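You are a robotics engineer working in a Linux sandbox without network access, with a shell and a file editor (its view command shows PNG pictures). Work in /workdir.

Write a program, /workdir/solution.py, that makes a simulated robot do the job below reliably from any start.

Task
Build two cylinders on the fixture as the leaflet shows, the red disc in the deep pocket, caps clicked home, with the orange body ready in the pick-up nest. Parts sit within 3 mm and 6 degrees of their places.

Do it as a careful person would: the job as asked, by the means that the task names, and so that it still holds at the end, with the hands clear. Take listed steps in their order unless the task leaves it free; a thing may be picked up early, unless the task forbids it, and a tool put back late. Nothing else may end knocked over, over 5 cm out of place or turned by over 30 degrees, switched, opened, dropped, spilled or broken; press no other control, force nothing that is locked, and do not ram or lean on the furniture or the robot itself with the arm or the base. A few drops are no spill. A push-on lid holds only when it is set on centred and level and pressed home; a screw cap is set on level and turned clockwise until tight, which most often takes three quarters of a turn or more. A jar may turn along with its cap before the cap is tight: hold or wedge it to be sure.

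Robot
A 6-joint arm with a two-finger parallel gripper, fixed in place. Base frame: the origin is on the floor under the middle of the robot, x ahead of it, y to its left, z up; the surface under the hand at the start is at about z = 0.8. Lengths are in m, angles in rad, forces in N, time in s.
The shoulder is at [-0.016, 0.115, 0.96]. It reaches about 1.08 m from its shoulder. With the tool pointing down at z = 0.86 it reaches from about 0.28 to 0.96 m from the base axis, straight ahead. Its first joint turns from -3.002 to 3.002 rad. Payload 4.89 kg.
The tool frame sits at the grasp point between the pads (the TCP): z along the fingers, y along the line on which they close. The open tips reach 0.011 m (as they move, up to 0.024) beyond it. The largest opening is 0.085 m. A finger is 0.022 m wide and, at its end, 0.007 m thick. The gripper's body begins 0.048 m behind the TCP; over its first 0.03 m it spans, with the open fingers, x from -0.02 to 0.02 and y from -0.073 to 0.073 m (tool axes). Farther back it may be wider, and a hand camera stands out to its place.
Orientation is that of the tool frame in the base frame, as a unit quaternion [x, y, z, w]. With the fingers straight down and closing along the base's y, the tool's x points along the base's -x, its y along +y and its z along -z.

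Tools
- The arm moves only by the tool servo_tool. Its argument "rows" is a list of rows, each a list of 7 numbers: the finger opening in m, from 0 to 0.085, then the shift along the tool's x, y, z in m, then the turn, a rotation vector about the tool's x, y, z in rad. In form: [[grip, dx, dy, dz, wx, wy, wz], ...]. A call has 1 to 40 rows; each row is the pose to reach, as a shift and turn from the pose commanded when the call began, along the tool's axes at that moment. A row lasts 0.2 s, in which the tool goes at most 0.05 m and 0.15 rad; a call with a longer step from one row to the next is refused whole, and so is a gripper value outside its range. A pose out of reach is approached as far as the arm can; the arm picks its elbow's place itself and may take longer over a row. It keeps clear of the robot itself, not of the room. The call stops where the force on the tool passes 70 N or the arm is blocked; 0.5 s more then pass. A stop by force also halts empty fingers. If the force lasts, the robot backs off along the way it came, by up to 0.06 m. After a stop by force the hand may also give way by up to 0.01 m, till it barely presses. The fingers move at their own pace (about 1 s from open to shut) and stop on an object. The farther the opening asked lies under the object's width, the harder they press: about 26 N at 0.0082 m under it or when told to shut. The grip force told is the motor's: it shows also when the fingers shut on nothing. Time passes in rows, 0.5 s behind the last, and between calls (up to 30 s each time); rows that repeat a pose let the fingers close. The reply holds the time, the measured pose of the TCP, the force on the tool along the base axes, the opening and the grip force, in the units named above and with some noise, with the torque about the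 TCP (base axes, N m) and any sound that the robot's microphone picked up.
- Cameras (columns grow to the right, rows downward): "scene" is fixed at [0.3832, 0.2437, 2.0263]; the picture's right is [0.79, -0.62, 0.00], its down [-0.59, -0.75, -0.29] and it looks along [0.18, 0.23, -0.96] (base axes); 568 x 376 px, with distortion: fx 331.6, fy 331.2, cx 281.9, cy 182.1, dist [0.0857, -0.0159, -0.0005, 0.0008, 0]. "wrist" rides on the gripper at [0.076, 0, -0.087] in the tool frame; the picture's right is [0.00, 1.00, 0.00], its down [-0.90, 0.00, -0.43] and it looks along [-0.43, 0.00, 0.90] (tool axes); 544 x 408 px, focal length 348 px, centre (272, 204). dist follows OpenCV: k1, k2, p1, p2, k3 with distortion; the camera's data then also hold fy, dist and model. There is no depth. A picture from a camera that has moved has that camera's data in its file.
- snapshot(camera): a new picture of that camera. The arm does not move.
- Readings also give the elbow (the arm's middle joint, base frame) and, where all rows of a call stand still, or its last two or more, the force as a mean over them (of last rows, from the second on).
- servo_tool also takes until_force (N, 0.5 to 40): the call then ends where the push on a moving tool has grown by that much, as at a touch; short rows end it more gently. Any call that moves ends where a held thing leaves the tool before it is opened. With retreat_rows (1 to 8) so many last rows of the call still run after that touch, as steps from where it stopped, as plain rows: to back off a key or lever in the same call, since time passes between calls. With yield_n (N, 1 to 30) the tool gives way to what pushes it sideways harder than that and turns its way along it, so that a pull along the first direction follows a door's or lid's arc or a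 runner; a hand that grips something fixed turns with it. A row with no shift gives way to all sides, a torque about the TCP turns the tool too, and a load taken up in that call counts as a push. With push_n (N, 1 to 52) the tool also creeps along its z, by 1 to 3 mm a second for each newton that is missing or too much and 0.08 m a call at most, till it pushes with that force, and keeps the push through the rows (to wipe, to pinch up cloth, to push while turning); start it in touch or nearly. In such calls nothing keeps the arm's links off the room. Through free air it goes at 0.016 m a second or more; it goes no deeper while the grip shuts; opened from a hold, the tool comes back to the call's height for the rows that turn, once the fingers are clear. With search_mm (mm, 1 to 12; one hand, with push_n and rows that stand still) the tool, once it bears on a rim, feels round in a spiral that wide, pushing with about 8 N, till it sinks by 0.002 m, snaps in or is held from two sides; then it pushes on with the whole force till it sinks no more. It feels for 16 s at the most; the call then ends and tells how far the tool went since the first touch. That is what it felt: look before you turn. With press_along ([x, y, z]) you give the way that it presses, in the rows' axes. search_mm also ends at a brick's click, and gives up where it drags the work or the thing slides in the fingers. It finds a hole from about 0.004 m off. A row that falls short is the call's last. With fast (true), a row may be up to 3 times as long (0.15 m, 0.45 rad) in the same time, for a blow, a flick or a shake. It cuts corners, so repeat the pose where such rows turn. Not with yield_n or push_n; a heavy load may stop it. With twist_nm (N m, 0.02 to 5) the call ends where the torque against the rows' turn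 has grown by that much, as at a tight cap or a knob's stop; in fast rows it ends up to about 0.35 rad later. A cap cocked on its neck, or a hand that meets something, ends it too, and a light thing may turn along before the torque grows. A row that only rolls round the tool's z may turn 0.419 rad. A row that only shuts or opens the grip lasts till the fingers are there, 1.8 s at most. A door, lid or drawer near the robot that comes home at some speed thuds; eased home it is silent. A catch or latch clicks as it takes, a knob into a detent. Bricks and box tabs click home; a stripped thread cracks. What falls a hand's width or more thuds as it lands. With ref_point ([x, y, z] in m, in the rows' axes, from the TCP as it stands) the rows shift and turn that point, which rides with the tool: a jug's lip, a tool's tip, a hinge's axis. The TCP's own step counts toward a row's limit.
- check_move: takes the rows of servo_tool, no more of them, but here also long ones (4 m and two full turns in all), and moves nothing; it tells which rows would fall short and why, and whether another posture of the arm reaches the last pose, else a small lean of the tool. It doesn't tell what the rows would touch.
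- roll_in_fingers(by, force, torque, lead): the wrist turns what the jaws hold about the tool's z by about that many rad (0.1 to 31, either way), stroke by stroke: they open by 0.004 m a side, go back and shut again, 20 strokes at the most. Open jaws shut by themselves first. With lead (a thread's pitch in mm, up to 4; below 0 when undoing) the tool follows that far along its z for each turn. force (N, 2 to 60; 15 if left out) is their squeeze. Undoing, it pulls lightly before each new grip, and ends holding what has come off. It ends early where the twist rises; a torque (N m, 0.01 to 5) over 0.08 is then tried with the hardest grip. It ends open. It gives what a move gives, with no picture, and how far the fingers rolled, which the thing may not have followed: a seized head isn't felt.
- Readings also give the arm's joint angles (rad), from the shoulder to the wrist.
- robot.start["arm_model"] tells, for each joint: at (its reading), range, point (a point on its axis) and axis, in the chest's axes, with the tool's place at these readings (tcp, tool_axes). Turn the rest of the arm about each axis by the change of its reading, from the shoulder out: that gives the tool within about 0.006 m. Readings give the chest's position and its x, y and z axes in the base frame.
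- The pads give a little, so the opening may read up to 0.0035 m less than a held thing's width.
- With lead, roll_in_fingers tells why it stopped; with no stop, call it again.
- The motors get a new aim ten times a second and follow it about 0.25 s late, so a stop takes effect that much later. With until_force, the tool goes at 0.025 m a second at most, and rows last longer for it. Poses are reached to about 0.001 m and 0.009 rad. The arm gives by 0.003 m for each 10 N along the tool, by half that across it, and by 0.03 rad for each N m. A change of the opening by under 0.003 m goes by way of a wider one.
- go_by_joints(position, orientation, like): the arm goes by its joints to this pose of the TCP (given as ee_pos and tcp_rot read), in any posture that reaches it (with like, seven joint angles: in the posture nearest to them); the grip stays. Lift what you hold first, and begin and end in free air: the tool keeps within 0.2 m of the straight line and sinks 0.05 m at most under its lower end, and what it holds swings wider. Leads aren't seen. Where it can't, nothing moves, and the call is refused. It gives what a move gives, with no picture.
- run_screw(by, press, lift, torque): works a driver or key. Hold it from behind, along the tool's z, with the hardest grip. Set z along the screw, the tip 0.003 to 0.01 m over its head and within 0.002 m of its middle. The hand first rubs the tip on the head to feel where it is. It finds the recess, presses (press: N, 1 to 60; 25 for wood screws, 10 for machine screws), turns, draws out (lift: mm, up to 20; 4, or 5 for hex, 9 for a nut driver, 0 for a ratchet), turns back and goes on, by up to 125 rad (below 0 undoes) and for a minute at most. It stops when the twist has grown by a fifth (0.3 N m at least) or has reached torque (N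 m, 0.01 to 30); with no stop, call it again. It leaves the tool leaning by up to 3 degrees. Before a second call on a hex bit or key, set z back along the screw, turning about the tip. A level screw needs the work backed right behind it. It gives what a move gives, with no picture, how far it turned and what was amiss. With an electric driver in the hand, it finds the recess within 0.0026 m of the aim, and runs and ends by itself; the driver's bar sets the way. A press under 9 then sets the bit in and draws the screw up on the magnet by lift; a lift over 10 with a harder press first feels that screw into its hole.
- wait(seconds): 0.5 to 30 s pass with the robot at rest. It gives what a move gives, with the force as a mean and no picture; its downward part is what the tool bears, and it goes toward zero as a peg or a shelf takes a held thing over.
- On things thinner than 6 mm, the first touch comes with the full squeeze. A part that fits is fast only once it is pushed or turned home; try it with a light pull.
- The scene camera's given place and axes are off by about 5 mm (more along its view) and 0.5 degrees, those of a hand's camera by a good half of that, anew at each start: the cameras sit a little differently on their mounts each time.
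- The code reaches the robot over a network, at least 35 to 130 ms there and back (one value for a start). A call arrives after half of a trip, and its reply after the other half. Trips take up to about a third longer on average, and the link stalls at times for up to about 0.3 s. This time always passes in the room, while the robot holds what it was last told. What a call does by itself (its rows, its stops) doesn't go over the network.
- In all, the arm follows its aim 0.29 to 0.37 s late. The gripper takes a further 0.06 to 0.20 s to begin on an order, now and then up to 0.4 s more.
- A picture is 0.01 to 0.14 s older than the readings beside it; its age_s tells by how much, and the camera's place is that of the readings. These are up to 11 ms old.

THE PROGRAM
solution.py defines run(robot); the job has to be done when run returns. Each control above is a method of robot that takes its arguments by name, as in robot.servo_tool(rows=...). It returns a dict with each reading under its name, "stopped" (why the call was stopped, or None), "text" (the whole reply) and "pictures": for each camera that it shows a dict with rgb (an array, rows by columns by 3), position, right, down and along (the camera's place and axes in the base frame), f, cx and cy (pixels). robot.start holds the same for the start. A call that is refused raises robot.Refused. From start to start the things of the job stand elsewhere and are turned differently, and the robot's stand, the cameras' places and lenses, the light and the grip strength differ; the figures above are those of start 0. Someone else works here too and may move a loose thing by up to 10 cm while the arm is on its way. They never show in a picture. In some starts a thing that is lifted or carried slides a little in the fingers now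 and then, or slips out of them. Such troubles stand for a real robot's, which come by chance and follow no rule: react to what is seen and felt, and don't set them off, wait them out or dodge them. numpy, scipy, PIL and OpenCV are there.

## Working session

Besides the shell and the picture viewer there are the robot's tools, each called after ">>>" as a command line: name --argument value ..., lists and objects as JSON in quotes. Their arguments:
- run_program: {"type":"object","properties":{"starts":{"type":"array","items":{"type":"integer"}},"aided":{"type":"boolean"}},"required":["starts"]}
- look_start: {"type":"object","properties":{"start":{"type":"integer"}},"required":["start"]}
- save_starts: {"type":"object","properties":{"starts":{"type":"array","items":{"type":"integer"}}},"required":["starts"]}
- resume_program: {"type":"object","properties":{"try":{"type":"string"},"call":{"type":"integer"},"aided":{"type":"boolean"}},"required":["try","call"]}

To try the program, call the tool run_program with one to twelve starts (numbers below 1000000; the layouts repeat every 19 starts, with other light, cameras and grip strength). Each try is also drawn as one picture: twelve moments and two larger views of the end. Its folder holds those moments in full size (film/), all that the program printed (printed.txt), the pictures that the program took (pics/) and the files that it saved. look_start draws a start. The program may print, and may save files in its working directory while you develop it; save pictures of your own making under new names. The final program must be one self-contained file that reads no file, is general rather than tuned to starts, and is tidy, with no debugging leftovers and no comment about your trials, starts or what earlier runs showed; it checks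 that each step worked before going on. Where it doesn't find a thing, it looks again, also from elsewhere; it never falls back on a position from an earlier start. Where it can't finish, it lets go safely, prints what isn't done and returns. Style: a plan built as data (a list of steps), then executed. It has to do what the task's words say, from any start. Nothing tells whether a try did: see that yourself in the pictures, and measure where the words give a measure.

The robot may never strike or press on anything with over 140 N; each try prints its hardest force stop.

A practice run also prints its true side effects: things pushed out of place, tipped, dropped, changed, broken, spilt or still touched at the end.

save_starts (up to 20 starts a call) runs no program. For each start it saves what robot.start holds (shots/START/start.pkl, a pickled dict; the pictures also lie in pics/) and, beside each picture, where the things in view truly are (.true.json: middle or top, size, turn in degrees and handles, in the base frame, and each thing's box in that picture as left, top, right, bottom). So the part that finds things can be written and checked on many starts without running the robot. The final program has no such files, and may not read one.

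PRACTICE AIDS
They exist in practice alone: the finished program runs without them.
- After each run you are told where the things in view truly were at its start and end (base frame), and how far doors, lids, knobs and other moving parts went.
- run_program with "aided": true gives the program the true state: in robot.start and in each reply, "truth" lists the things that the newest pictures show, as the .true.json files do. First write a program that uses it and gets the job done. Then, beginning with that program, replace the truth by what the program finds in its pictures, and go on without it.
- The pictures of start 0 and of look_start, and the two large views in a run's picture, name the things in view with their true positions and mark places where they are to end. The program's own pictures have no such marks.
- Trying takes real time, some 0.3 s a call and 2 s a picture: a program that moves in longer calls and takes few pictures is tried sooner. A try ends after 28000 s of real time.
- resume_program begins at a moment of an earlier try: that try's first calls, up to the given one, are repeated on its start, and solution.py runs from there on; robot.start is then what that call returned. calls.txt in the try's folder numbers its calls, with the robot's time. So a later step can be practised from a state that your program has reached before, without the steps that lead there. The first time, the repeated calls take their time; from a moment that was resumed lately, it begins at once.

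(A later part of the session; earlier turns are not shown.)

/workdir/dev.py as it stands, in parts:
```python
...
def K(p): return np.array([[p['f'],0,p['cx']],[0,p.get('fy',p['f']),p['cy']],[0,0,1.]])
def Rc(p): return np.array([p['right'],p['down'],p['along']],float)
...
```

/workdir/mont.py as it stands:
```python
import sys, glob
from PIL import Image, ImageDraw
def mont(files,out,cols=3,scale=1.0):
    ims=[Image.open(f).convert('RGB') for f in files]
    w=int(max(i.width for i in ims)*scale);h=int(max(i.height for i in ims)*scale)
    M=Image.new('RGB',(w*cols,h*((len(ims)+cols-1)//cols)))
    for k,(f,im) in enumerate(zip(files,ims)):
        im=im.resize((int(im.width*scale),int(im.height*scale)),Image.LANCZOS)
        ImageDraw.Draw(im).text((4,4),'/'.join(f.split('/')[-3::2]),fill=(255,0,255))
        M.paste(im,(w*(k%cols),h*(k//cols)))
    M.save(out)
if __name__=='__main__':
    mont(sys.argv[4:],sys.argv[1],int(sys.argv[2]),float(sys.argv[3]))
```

View /workdir/tmp/m.png

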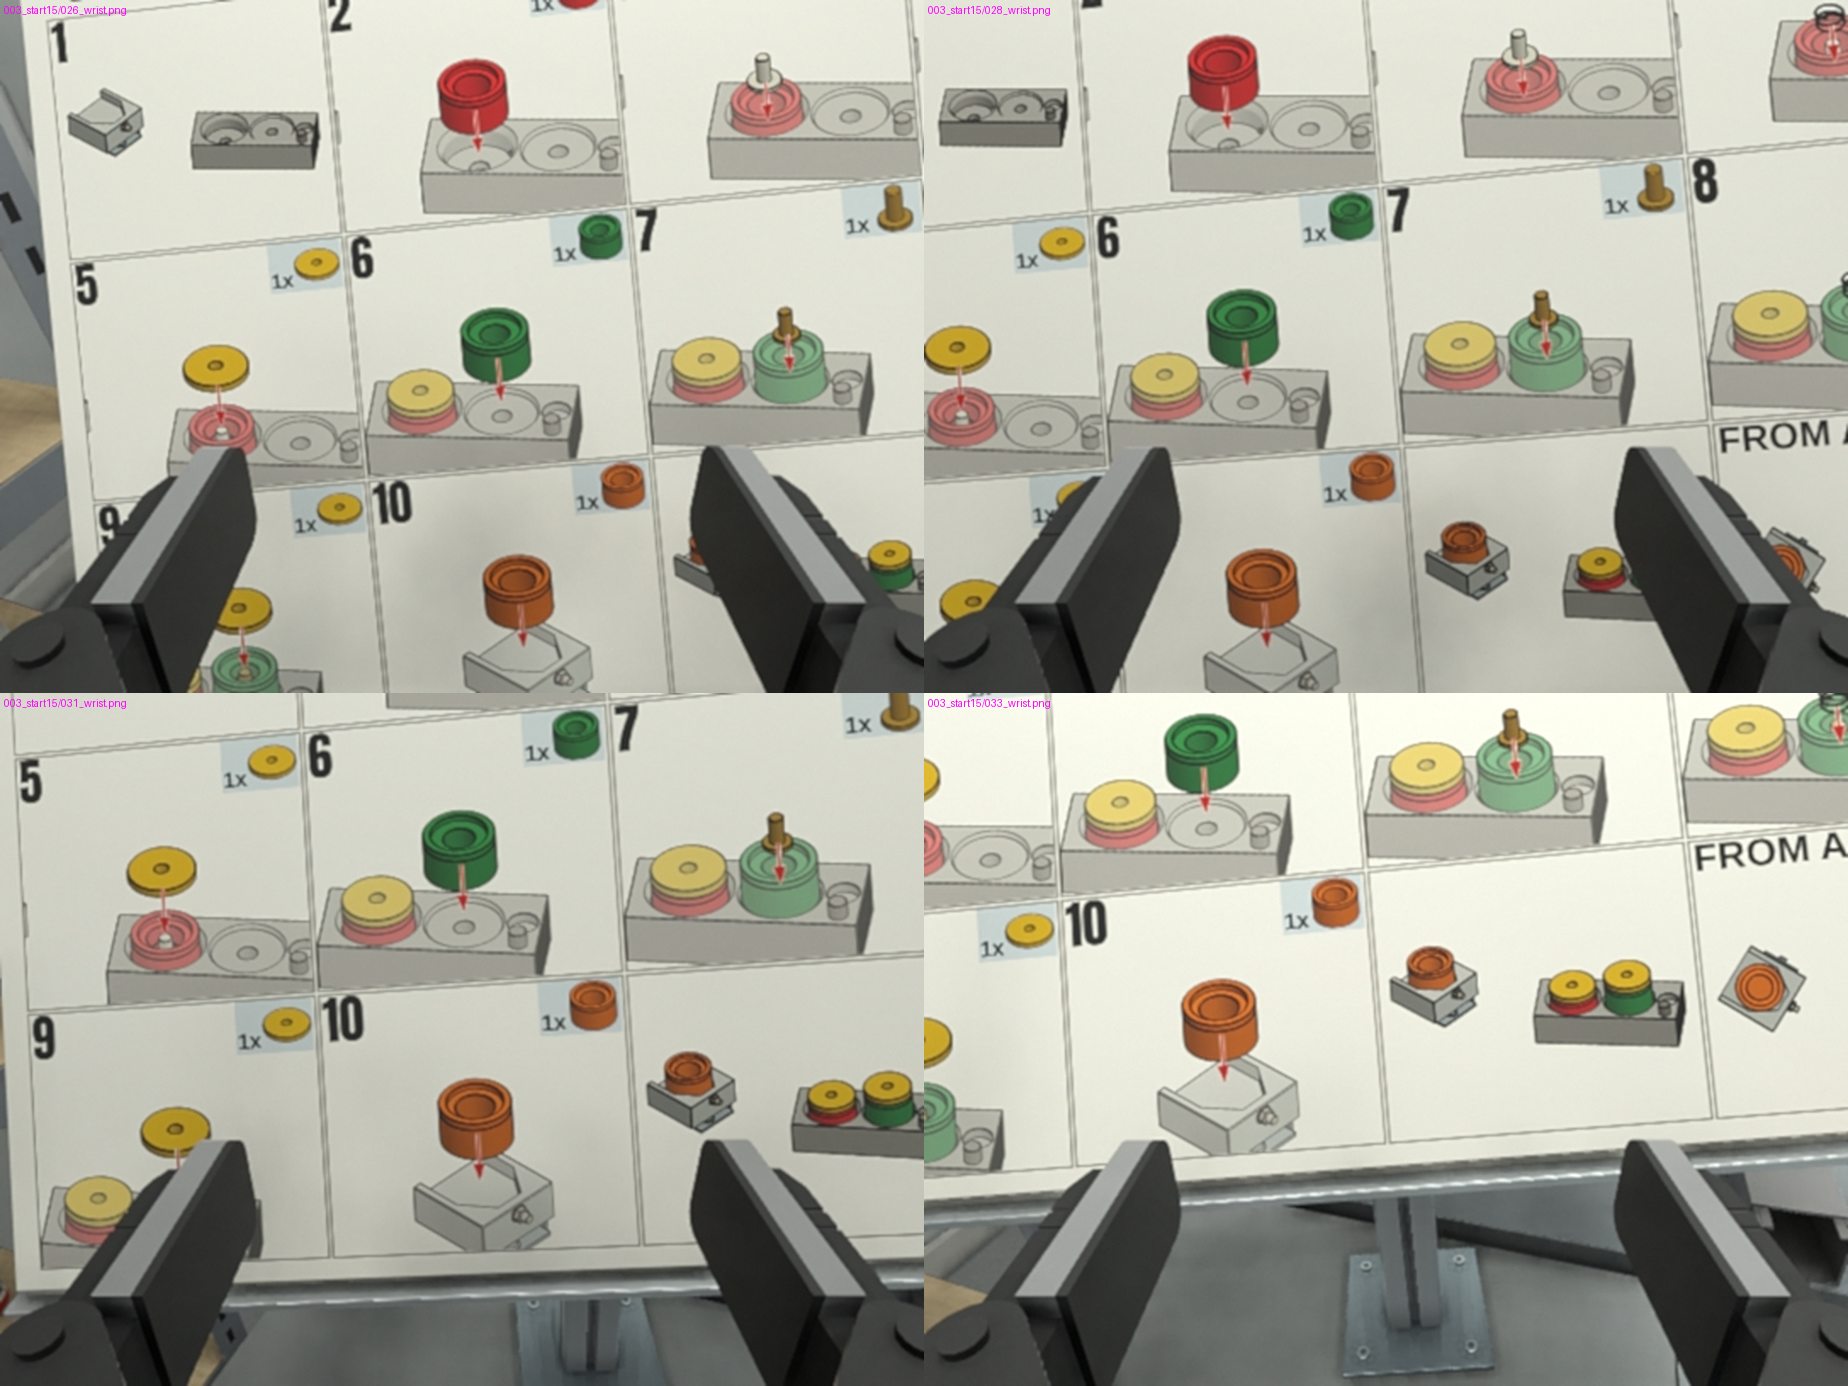

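View /workdir/tmp/m2.png

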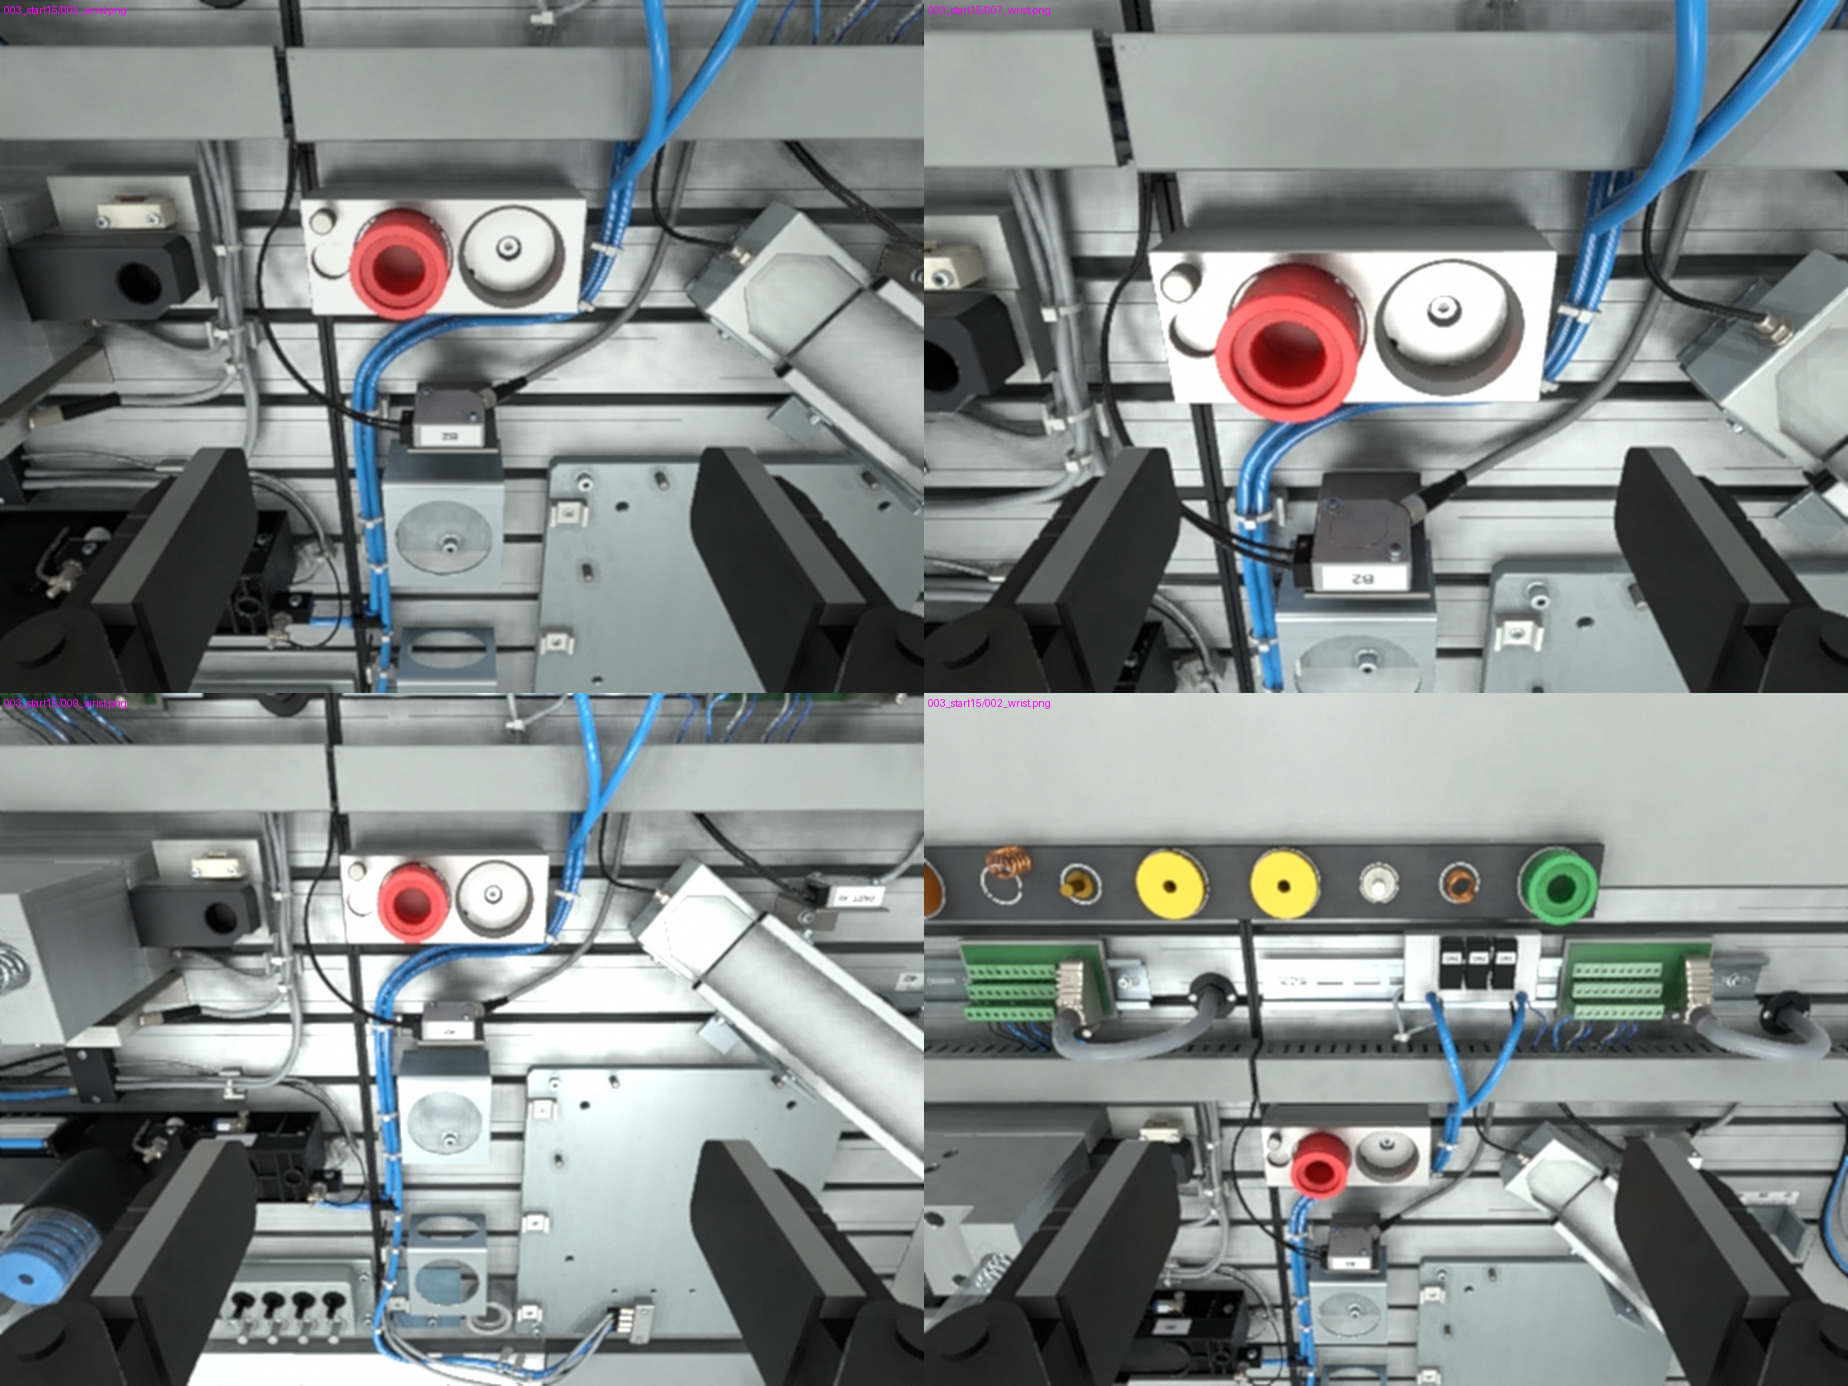

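```bash
cd /workdir; cat > explib.py <<'EOF'
import numpy as np, time, pickle
from scipy.spatial.transform import Rotation as Rot
a=np.radians(-45)
RS=np.array([[np.cos(a),-np.sin(a),0],[np.sin(a),np.cos(a),0],[0,0,1]])
class Arm:
    def __init__(s,robot,O):
        s.robot=robot; s.r=robot.start; s.O=np.array(O); s.g=0.085; s.log=[]
    def pose(s): return np.array(s.r['ee_pos']),Rot.from_quat(s.r['tcp_rot']).as_matrix()
    def st(s): return (RS.T@(s.pose()[0]-s.O)*1000).round(1)
    def rep(s,tag=''):
        r=s.r
        print(tag,'t',r['time_s'],'p',s.st(),'q',r['tcp_rot'],'F',r['contact_force'],r.get('mean_force'),'T',r['ft_torque'],'w',r['width'],r['grasp_force'],'stop',r['stopped'],[l for l in r['text'].split('\n') if l.split(':')[0] not in ('time_s','ee_pos','tcp_rot','contact_force','mean force','ft_torque','width','grasp_force','joint angles','elbow','chest position','chest axes',"joints allow a turn about the tool's z of")])
    def move(s,p,R,g=None,step=0.04,hold=3,**kw):
        if g is not None: s.g=g
        p0,R0=s.pose()
        d=R0.T@(p-p0); w=Rot.from_matrix(R0.T@R).as_rotvec()
        n=int(max(np.linalg.norm(d)/step,np.linalg.norm(w)/0.12))+1
        rows=[[s.g,*(d*k/n),*(w*k/n)] for k in range(1,n+1)]
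        rows+= [rows[-1]]*hold
        s.r=s.robot.servo_tool(rows=rows,**kw)
    def down(s,p,yaw,g=None,fine=0,**kw):
        R=RS@Rot.from_euler('z',yaw,degrees=True).as_matrix()@np.diag([-1,1,-1])
        P=s.O+RS@(np.array(p)/1000)
        s.move(P,R,g,**kw); s.rep(f'go {p} {yaw}')
        for i in range(fine):
            s.move(P,R,hold=2); s.rep('   fine')
    def grip(s,g):
        s.g=g; s.r=s.robot.servo_tool(rows=[[g,0,0,0,0,0,0]]*3); s.rep(f'grip {g}')
    def snap(s,cam='wrist'):
        s.r=s.robot.snapshot(camera=cam); s.log.append(s.r); s.rep(f'   snap {len(s.log)-1}')
        return s.r['pictures'][cam]
    def save(s): pickle.dump(s.log,open('log.pkl','wb'))
EOF
cat > exp.py <<'EOF'
def run(robot):
    A=Arm(robot,[0.583,0.222,0])
    A.down([-100,0,1000],90); A.snap(); print(A.r.keys(), A.r['pictures']['wrist'].keys(), A.r['pictures']['wrist']['position'],A.r['pictures']['wrist']['along'])
    for x,z,yaws in ((-201,880,(90,)),(-143,880,(90,0)),(-93,880,(0,90,180)),(-35,880,(180,90,0)),(93,880,(0,90)),(150,880,(90,)),(201,880,(90,0))):
        for y in yaws:
            A.down([x,0,z],y,hold=5); A.snap()
    A.down([0,0,1000],0); A.snap()
    A.down([-80,190,1000],0); A.snap()
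    for y in (0,-90,0,90,180):
        A.down([-100,190,915],y,hold=5); A.snap()
    A.down([-80,190,1000],180); A.snap()
    A.down([-220,190,1000],180); A.snap()
    for y in (180,135,90,45):
        A.down([-220,190,940],y,hold=5); A.snap()
    A.down([-220,190,1000],45); A.snap()
    A.down([-220,190,1000],-45); A.snap()
    for g in (0.06,0.04,0.016,0.008,0):
        A.grip(g); A.snap()
    A.save()
EOF
cat explib.py exp.py > solution.py
```

```text
(no output)
```

>>> run_program --starts '[15]'

```text
start 15: the program crashed; ended at 3 s after 2 calls; force stops 0; side effects: none; picture: runs/004_start15/film.png
truly, at the start (base frame, m): red disc part middle [0.683, 0.393, 0.839], turned -45.0 degrees; wide white piston middle [0.517, 0.288, 0.816], turned -45.0 degrees; copper spring middle [0.482, 0.323, 0.813], turned -45.0 degrees; green practice body middle [0.441, 0.364, 0.819], turned -45.0 degrees; narrow brass piston middle [0.648, 0.156, 0.816], turned -45.0 degrees; copper spring middle [0.663, 0.121, 0.813], turned -27.0 degrees; orange practice body middle [0.725, 0.08, 0.819], turned -45.0 degrees; yellow practice cap middle [0.558, 0.247, 0.811], turned -45.0 degrees; yellow practice cap middle [0.607, 0.197, 0.811], turned -45.0 degrees; upper coils middle [0.482, 0.323, 0.821], slid to 0.0 (shut 0.0, open 0.008); practice parts rail middle [0.583, 0.222, 0.803], turned -45.0 degrees
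truly, at the end (base frame, m): red disc part middle [0.683, 0.393, 0.839], turned -45.0 degrees; wide white piston middle [0.517, 0.288, 0.816], turned -45.0 degrees; copper spring middle [0.482, 0.323, 0.813], turned -45.0 degrees; green practice body middle [0.441, 0.364, 0.819], turned -45.0 degrees; narrow brass piston middle [0.648, 0.156, 0.816], turned -45.0 degrees; copper spring middle [0.663, 0.121, 0.813], turned -27.0 degrees; orange practice body middle [0.725, 0.08, 0.819], turned -45.0 degrees; yellow practice cap middle [0.558, 0.247, 0.811], turned -45.0 degrees; yellow practice cap middle [0.607, 0.197, 0.811], turned -45.0 degrees; upper coils middle [0.482, 0.323, 0.821], slid to 0.0 (shut 0.0, open 0.008); practice parts rail middle [0.583, 0.222, 0.803], turned -45.0 degrees; upper coils middle [0.663, 0.121, 0.821], slid to 0.0 (shut 0.0, open 0.008); upper coils middle [0.818, 0.271, 0.929], slid to 0.0 (shut 0.0, open 0.008); spring feeder slide middle [0.809, 0.28, 0.826], slid to 0.0 (shut 0.0, open 0.066); spare end cap middle [0.267, 0.602, 0.807], turned -45.0 degrees
truly, parts that move: upper coils slides from 0 (shut) to 8 (open) mm: 0 at the start, 0 to 0 on the way, 0 at the end; spring feeder slide slides from 0 (shut) to 66 (open) mm: 0 at the start, 0 to 0 on the way, 0 at the end
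go [-100, 0, 1000] 90 t 2.7 p [-100.4    3.1 1001.5] q [-0.382, 0.924, 0.001, 0.002] F [0.1, -0.1, 0.3] None T [-0.01, 0.05, -0.03] w 0.0853 0.2 stop None []
Traceback (most recent call last):
  File "solution.py", line 35, in run
    A.down([-100,0,1000],90); A.snap(); print(A.r.keys(), A.r['pictures']['wrist'].keys(), A.r['pictures']['wrist']['position'],A.r['pictures']['wrist']['along'])
                              ~~~~~~^^
  File "solution.py", line 30, in snap
    s.r=s.robot.snapshot(camera=cam); s.log.append(s.r); s.rep(f'   snap {len(s.log)-1}')
                                                         ~~~~~^^^^^^^^^^^^^^^^^^^^^^^^^^^
  File "solution.py", line 12, in rep
    print(tag,'t',r['time_s'],'p',s.st(),'q',r['tcp_rot'],'F',r['contact_force'],r.get('mean_force'),'T',r['ft_torque'],'w',r['width'],r['grasp_force'],'stop',r['stopped'],[l for l in r['text'].split('\n') if l.split(':')[0] not in ('time_s','ee_pos','tcp_rot','contact_force','mean force','ft_torque','width','grasp_force','joint angles','elbow','chest position','chest axes',"joints allow a turn about the tool's z of")])
                  ~^^^^^^^^^^
KeyError: 'time_s'
```

```bash
cd /workdir; python3 - <<'EOF'
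s=open('explib.py').read()
s=s.replace("""        s.r=s.robot.snapshot(camera=cam); s.log.append(s.r); s.rep(f'   snap {len(s.log)-1}')
        return s.r['pictures'][cam]""","""        r=s.robot.snapshot(camera=cam); s.log.append((s.r,r)); print(f'   snap {len(s.log)-1}')
        return r['pictures'][cam]""")
open('explib.py','w').write(s)
s=open('exp.py').read()
s=s.replace("print(A.r.keys(), A.r['pictures']['wrist'].keys(), A.r['pictures']['wrist']['position'],A.r['pictures']['wrist']['along'])","print(A.r.keys(), A.log[0][1].keys())")
open('exp.py','w').write(s)
EOF
cat explib.py exp.py > solution.py
```

```text
(no output)
```

>>> run_program --starts '[15]' --aided true

```text
start 15: the program ran to its end; ended at 113 s after 70 calls; force stops 0; side effects: none; picture: runs/005_start15/film.png
truly, at the start (base frame, m): red disc part middle [0.683, 0.393, 0.839], turned -45.0 degrees; wide white piston middle [0.517, 0.288, 0.816], turned -45.0 degrees; copper spring middle [0.482, 0.323, 0.813], turned -45.0 degrees; green practice body middle [0.441, 0.364, 0.819], turned -45.0 degrees; narrow brass piston middle [0.648, 0.156, 0.816], turned -45.0 degrees; copper spring middle [0.663, 0.121, 0.813], turned -27.0 degrees; orange practice body middle [0.725, 0.08, 0.819], turned -45.0 degrees; yellow practice cap middle [0.558, 0.247, 0.811], turned -45.0 degrees; yellow practice cap middle [0.607, 0.197, 0.811], turned -45.0 degrees; upper coils middle [0.482, 0.323, 0.821], slid to 0.0 (shut 0.0, open 0.008); practice parts rail middle [0.583, 0.222, 0.803], turned -45.0 degrees
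truly, at the end (base frame, m): red disc part middle [0.683, 0.393, 0.839], turned -45.0 degrees; wide white piston middle [0.517, 0.288, 0.816], turned -45.0 degrees; copper spring middle [0.482, 0.323, 0.813], turned -45.0 degrees; green practice body middle [0.441, 0.364, 0.819], turned -45.0 degrees; narrow brass piston middle [0.648, 0.156, 0.816], turned -45.0 degrees; copper spring middle [0.663, 0.121, 0.813], turned -27.0 degrees; orange practice body middle [0.725, 0.08, 0.819], turned -45.0 degrees; yellow practice cap middle [0.558, 0.247, 0.811], turned -45.0 degrees; yellow practice cap middle [0.607, 0.197, 0.811], turned -45.0 degrees; upper coils middle [0.482, 0.323, 0.821], slid to 0.0 (shut 0.0, open 0.008); practice parts rail middle [0.583, 0.222, 0.803], turned -45.0 degrees; upper coils middle [0.818, 0.271, 0.929], slid to 0.0 (shut 0.0, open 0.008); spare end cap middle [0.267, 0.602, 0.807], turned -45.0 degrees; tray of spare parts middle [0.285, 0.655, 0.806], turned -45.0 degrees; height probe middle [0.346, 0.799, 0.897], slid to 0.0 (shut 0.0, open 0.064); wide plastic piston middle [0.301, 0.708, 0.812], turned -45.0 degrees
truly, parts that move: upper coils slides from 0 (shut) to 8 (open) mm: 0 at the start, 0 to 0 on the way, 0 at the end; spring feeder slide slides from 0 (shut) to 66 (open) mm: 0 at the start, 0 to 0 on the way, 0 at the end; cap pusher slides from 0 (shut) to 83 (open) mm: 0 at the start, 0 to 0 on the way, 0 at the end; height probe slides from 0 (shut) to 64 (open) mm: 0 at the start, 0 to 0 on the way, 0 at the end; slotted stop bar slides from 0 (shut) to 40 (open) mm: 0 at the start, 0 to 0 on the way, 0 at the end; clamp knob turns from 0 (shut) to 180 (open) degrees: 0 at the start, 0 to 0 on the way, 0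 at the end
snap 19
go [-100, 190, 915] 90 t 75.4 p [-99.5 190.4 915.9] q [-0.385, 0.923, 0.0, -0.001] F [-0.7, -0.1, -0.7] None T [-0.01, 0.01, 0.01] w 0.0853 0.1 stop None []
   snap 20
go [-100, 190, 915] 180 t 80.1 p [-100.   189.2  913.5] q [0.924, -0.384, 0.001, -0.002] F [0.1, 0.1, 0.3] None T [0.03, 0.02, 0.01] w 0.0853 0.0 stop None []
   snap 21
go [-80, 190, 1000] 180 t 82.3 p [ -80.3  190.1 1001.8] q [0.924, -0.383, 0.0, 0.001] F [-1.0, -0.1, 0.7] None T [-0.01, 0.01, 0.0] w 0.0853 0.1 stop None []
   snap 22
go [-220, 190, 1000] 180 t 84.6 p [-218.3  192.3  998. ] q [0.924, -0.383, 0.0, 0.001] F [0.1, 0.1, 0.2] None T [0.01, 0.04, 0.01] w 0.0853 0.1 stop None []
   snap 23
go [-220, 190, 940] 180 t 87.0 p [-223.  189.  940.] q [0.924, -0.383, 0.002, -0.002] F [-0.1, 0.6, 0.2] None T [0.05, 0.02, -0.02] w 0.0853 0.1 stop None []
   snap 24
go [-220, 190, 940] 135 t 90.2 p [-219.4  188.6  940.3] q [0.708, -0.706, 0.001, 0.0] F [-0.9, 0.2, 0.0] None T [-0.01, -0.02, -0.04] w 0.0853 0.2 stop None []
   snap 25
go [-220, 190, 940] 90 t 93.6 p [-220.3  191.   940.5] q [-0.383, 0.924, 0.001, -0.002] F [-0.9, 0.5, 0.0] None T [0.01, 0.0, 0.0] w 0.0853 0.1 stop None []
   snap 26
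go [-220, 190, 940] 45 t 96.9 p [-218.5  190.9  939.5] q [-0.001, 1.0, 0.001, -0.002] F [-0.1, -0.2, 0.8] None T [0.02, -0.04, -0.02] w 0.0853 0.1 stop None []
   snap 27
go [-220, 190, 1000] 45 t 98.8 p [-221.5  189.2  999. ] q [0.003, 1.0, 0.0, 0.003] F [0.0, -0.3, -0.3] None T [0.01, -0.02, -0.01] w 0.0853 0.1 stop None []
   snap 28
go [-220, 190, 1000] -45 t 103.2 p [-218.6  190.2 1001.8] q [0.706, 0.708, -0.001, -0.001] F [-0.7, 0.4, 0.2] None T [0.02, -0.03, 0.04] w 0.0853 0.1 stop None []
   snap 29
grip 0.06 t 105.3 p [-218.6  190.2 1001.8] q [0.706, 0.708, -0.001, -0.001] F [-0.6, 0.4, 0.7] None T [0.01, 0.02, 0.0] w 0.0605 0.2 stop None []
   snap 30
grip 0.04 t 107.2 p [-218.6  190.2 1001.9] q [0.706, 0.708, -0.001, -0.001] F [0.0, 0.8, 0.5] None T [0.01, 0.04, -0.02] w 0.0402 0.1 stop None []
   snap 31
grip 0.016 t 109.1 p [-218.6  190.2 1001.9] q [0.706, 0.708, -0.001, -0.001] F [-0.8, -0.8, 0.3] None T [-0.02, -0.01, -0.01] w 0.0159 0.0 stop None []
   snap 32
grip 0.008 t 110.9 p [-218.6  190.2 1001.9] q [0.706, 0.708, -0.001, -0.001] F [-1.1, 1.2, -0.5] None T [0.03, -0.01, 0.0] w 0.0085 0.1 stop None []
   snap 33
grip 0 t 113.0 p [-218.6  190.2 1001.9] q [0.706, 0.708, -0.001, -0.001] F [-0.2, 0.6, 0.6] None T [0.01, -0.02, -0.01] w 0.0001 18.4 stop None []
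   snap 34
```

```bash
cd /workdir; head -12 runs/005_start15/printed.txt | cut -c1-400; ls runs/005_start15; F=($(ls runs/005_start15/pics/*wrist.png)); python3 mont.py tmp/m.png 4 0.85 ${F[@]:1:16};  python3 mont.py tmp/m2.png 4 0.85 ${F[@]:17:20}
```

```text
go [-100, 0, 1000] 90 t 2.7 p [-100.4    3.1 1001.5] q [-0.382, 0.924, 0.001, 0.002] F [0.1, -0.1, 0.3] None T [-0.01, 0.05, -0.03] w 0.0853 0.2 stop None []
   snap 0
dict_keys(['stopped', 'text', 'time_s', 'ee_pos', 'tcp_rot', 'contact_force', 'mean force', 'ft_torque', 'width', 'grasp_force', 'joint angles', 'elbow', "joints allow a turn about the tool's z of", 'chest position', 'chest axes', 'truth', 'pictures']) dict_keys(['stopped', 'text', 'taken', 'truth', 'pictures'])
go [-201, 0, 880] 90 t 5.5 p [-201.1   -2.3  879.4] q [-0.381, 0.925, 0.0, 0.0] F [0.0, 0.3, 0.2] None T [0.01, -0.01, 0.0] w 0.0853 0.0 stop None []
   snap 1
go [-143, 0, 880] 90 t 7.8 p [-142.3   -1.1  878.8] q [-0.386, 0.923, -0.001, -0.004] F [-1.0, 0.9, 0.5] None T [0.01, 0.0, 0.01] w 0.0853 0.0 stop None []
   snap 2
go [-143, 0, 880] 0 t 12.6 p [-1.431e+02 -6.000e-01  8.811e+02] q [0.384, 0.923, 0.001, -0.001] F [0.8, 0.1, 0.5] None T [0.02, 0.02, -0.02] w 0.0853 0.0 stop None []
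   snap 3
go [-93, 0, 880] 0 t 14.9 p [-9.330e+01  2.000e-01  8.801e+02] q [0.38, 0.925, 0.0, 0.004] F [-0.3, 0.8, 0.1] None T [-0.02, -0.03, 0.02] w 0.0853 0.0 stop None []
   snap 4
go [-93, 0, 880] 90 t 19.7 p [-9.250e+01  7.000e-01  8.797e+02] q [-0.379, 0.925, 0.001, 0.002] F [-0.8, -0.2, 0.8] None T [0.0, 0.04, 0.03] w 0.0853 0.0 stop None []
calls.txt
film
film.png
log.pkl
pics
printed.txt
solution.py
```

View /workdir/tmp/m.png

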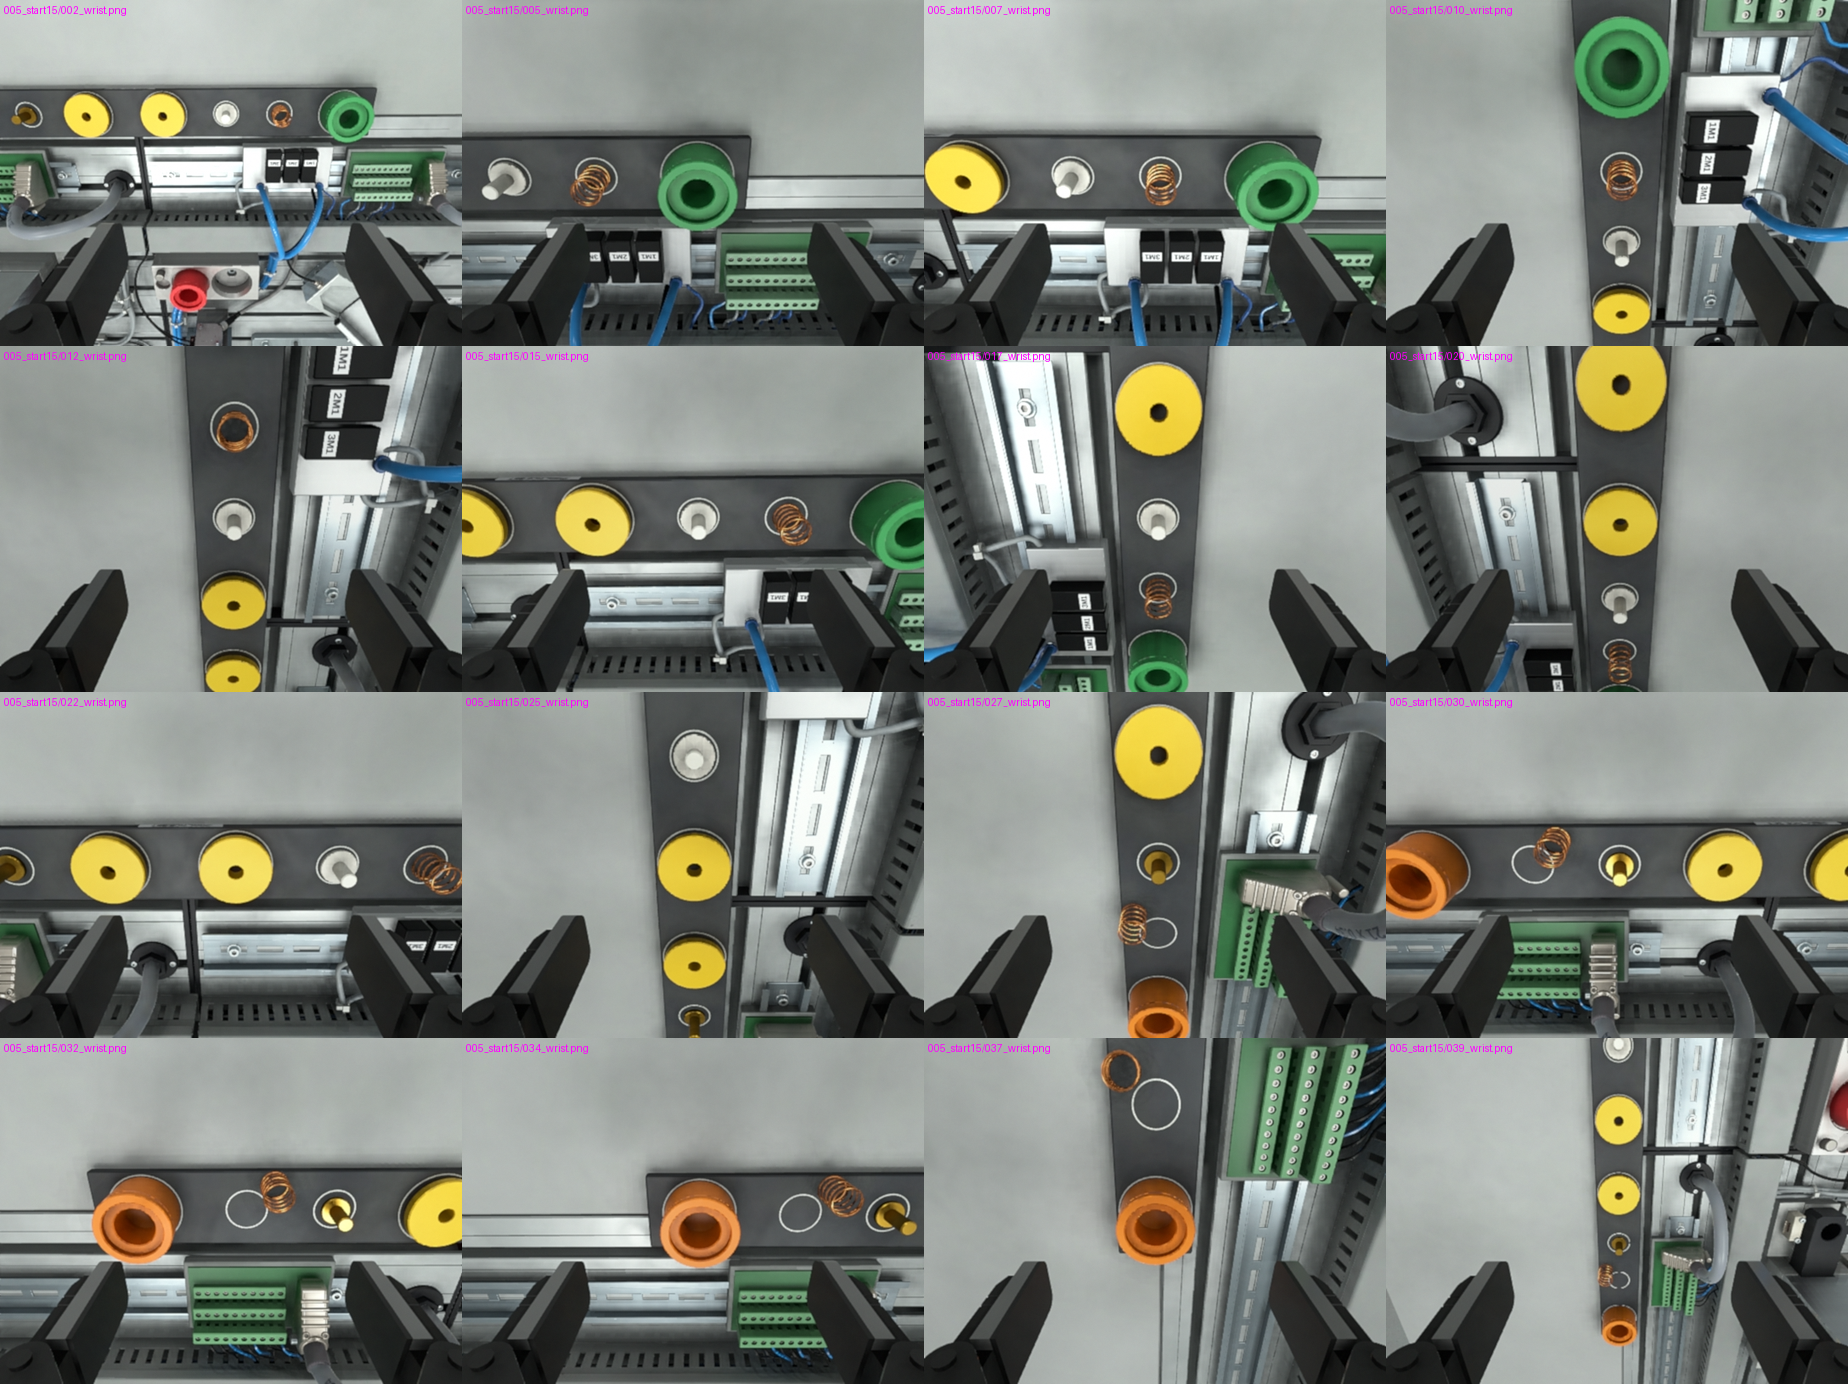

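View /workdir/tmp/m2.png

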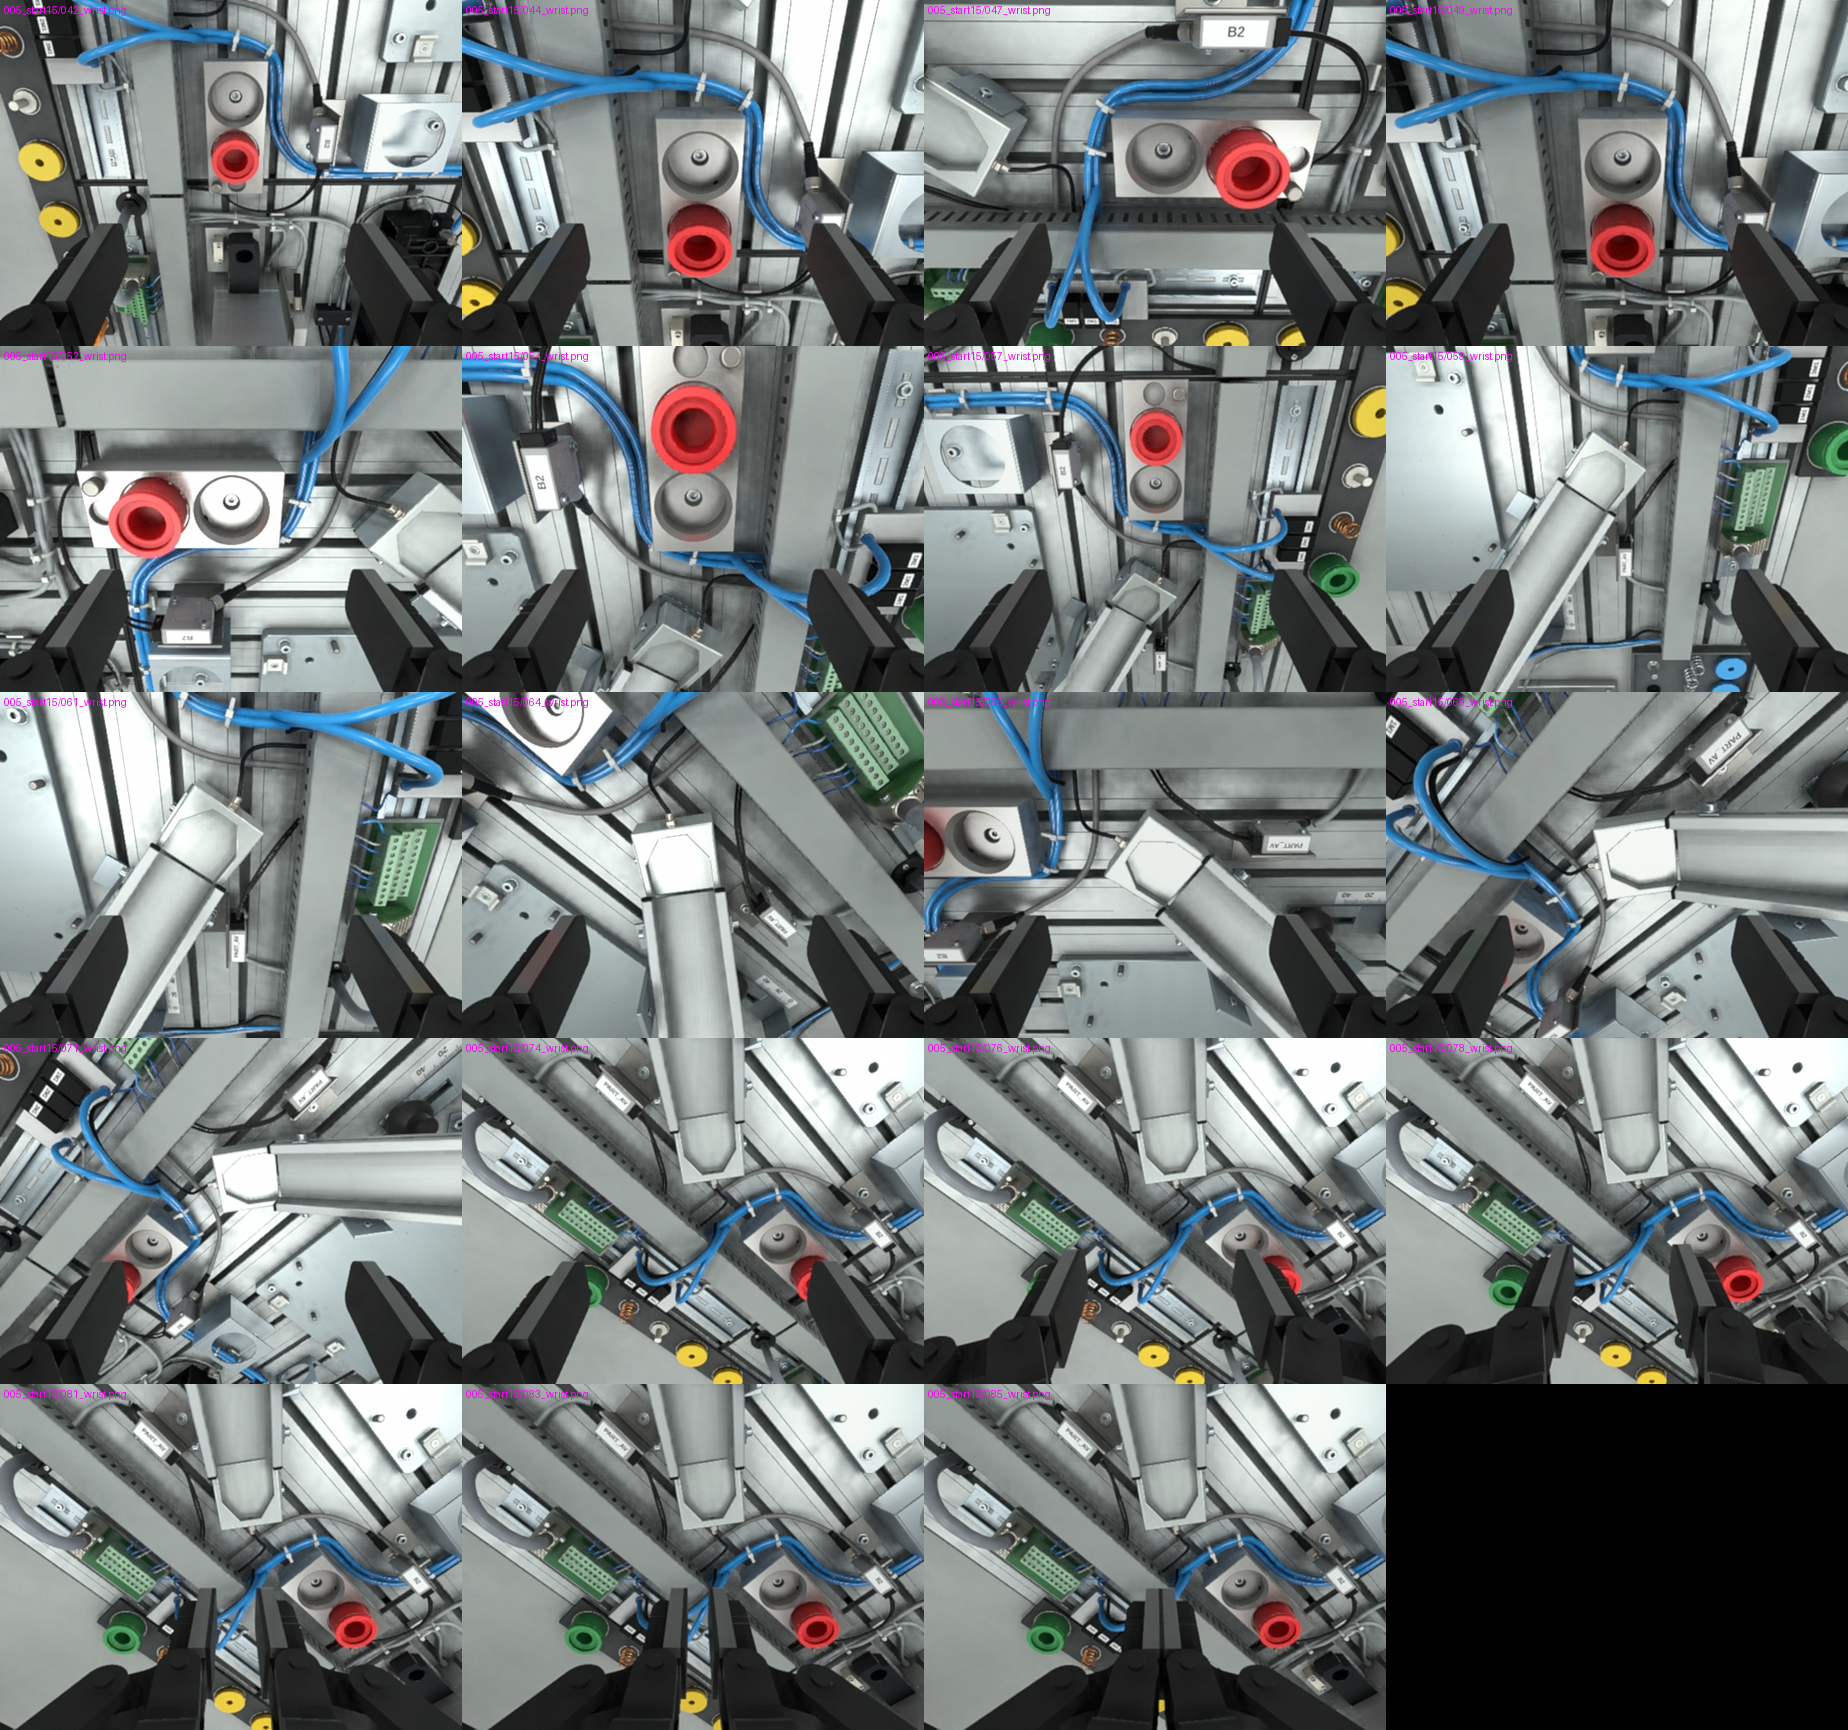

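```bash
cd /workdir; cat > ba.py <<'EOF'
import pickle, numpy as np, cv2, sys
from scipy.spatial.transform import Rotation as Rot
from scipy.optimize import least_squares
from dev import *
L=pickle.load(open('runs/005_start15/log.pkl','rb'))[:30]
P=[l[1]['pictures']['wrist'] for l in L]
print(P[0]['position'],P[0]['right'],P[0]['f'])
for l,p in list(zip(L,P))[:6]:
    R=Rot.from_quat(l[0]['tcp_rot']).as_matrix()
    print((R.T@(p['position']-np.array(l[0]['ee_pos']))).round(4),(Rc(p)@R).round(4).tolist())
sift=cv2.SIFT_create(contrastThreshold=0.02)
# rectify each view to a top view so that descriptors agree
feats=[]
for p in P:
    R=Rc(p); 
    Rv=np.array([RS[:,0],-RS[:,1],[0,0,-1]])
    Kv=np.array([[500,0,700],[0,500,700],[0,0,1.]])
    H=Kv@Rv@R.T@np.linalg.inv(K(p))
    g=cv2.cvtColor(p['rgb'],cv2.COLOR_RGB2GRAY)
    m=np.full(g.shape,255,np.uint8); m[255:,:165]=0; m[255:,380:]=0
    W=cv2.warpPerspective(g,H,(1400,1400),flags=cv2.INTER_CUBIC); M=cv2.erode(cv2.warpPerspective(m,H,(1400,1400)),np.ones((9,9),np.uint8))
    kp,de=sift.detectAndCompute(W,M)
    uv=cv2.perspectiveTransform(np.array([k.pt for k in kp])[None],np.linalg.inv(H))[0]
    feats.append((uv,de))
def rays(p,uv,x=np.zeros(6),c=(0,0)):
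    R=Rc(p).T; u,_,vt=np.linalg.svd(R); R=u@vt
    d=np.c_[(uv[:,0]-p['cx']-c[0])/p['f'],(uv[:,1]-p['cy']-c[1])/p['f'],np.ones(len(uv))]
    d=d@(R@Rot.from_rotvec(x[3:6]).as_matrix()).T
    return p['position']+R@x[:3], d/np.linalg.norm(d,axis=1)[:,None]
pairs=[]
bf=cv2.BFMatcher()
for i in range(len(P)):
    for j in range(i):
        b=np.linalg.norm(P[i]['position']-P[j]['position'])
        if b<0.03 or b>0.25: continue
        ms=[m for m,n in bf.knnMatch(feats[i][1],feats[j][1],k=2) if m.distance<0.7*n.distance]
        if len(ms)<8: continue
        a=feats[i][0][[m.queryIdx for m in ms]]; c=feats[j][0][[m.trainIdx for m in ms]]
        pairs.append((i,j,a,c))
def res(x,pairs):
    out=[]
    for i,j,a,c in pairs:
        o1,d1=rays(P[i],a,x);o2,d2=rays(P[j],c,x)
        t=(o2-o1);t/=np.linalg.norm(t)
        n1=np.cross(t,d1);n2=np.cross(t,d2)
        e=(n1*d2).sum(1)/np.sqrt((n1**2).sum(1)+(n2**2).sum(1))*348
        out.append(e)
    return out
x=np.zeros(6)
for th in (12,4,1.5,1):
    r=res(x,pairs); pr=[(i,j,a[abs(e)<th],c[abs(e)<th]) for (i,j,a,c),e in zip(pairs,r)]
    s=least_squares(lambda x:np.concatenate(res(x,pr)),x,loss='cauchy',f_scale=th/4,x_scale=1e-3); x=s.x
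    print(len(s.fun),np.median(abs(s.fun)),x[:3]*1000,np.degrees(x[3:]))
J=s.jac; print(np.sqrt(np.diag(np.linalg.inv(J.T@J)))*0.3*1000)
np.save('tmp/cal15.npy',x)
EOF
python3 ba.py
```

```text
[0.4596 0.2414 1.0882] [-7.048e-01  7.094e-01  4.000e-04] 347.7
[ 0.0763  0.0005 -0.087 ] [[-0.0019, 1.0, -0.0001], [-0.9031, -0.0018, -0.4294], [-0.4294, -0.0008, 0.9031]]
[ 0.0764  0.0001 -0.0872] [[0.0011, 1.0, -0.0016], [-0.9027, 0.0002, -0.4304], [-0.4303, 0.0018, 0.9026]]
[ 0.0763  0.0006 -0.0869] [[-0.0007, 1.0, -0.0008], [-0.9028, -0.001, -0.4299], [-0.4299, 0.0005, 0.9029]]
[ 0.0766 -0.0001 -0.0869] [[-0.0016, 1.0, -0.0013], [-0.9026, -0.002, -0.4304], [-0.4304, 0.0004, 0.9026]]
[ 0.0765  0.0002 -0.0868] [[-0.0019, 1.0, 0.0012], [-0.9029, -0.0011, -0.4298], [-0.4298, -0.0019, 0.9029]]
[ 0.0764  0.0003 -0.087 ] [[-0.0017, 1.0, 0.0001], [-0.9032, -0.0014, -0.429], [-0.4291, -0.0009, 0.9032]]
3917 0.6038634968119472 [-0.88399764  1.01159605  5.02738328] [-0.06675204 -0.31586278  0.05366306]
3231 0.3973546716981678 [-1.22418031  1.37128747  5.7672596 ] [ 0.04141709 -0.25176627  0.09691097]
2681 0.29909782927817424 [-1.37490333  1.94874076  4.64551783] [ 0.04513938 -0.21331204  0.10314894]
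2419 0.2575705788220461 [-1.39529901  1.87173329  4.77780271] [ 0.03977253 -0.20729475  0.10667107]
[0.03535238 1.16360552 2.4278788  0.23827663 0.16763894 0.18338101]
```

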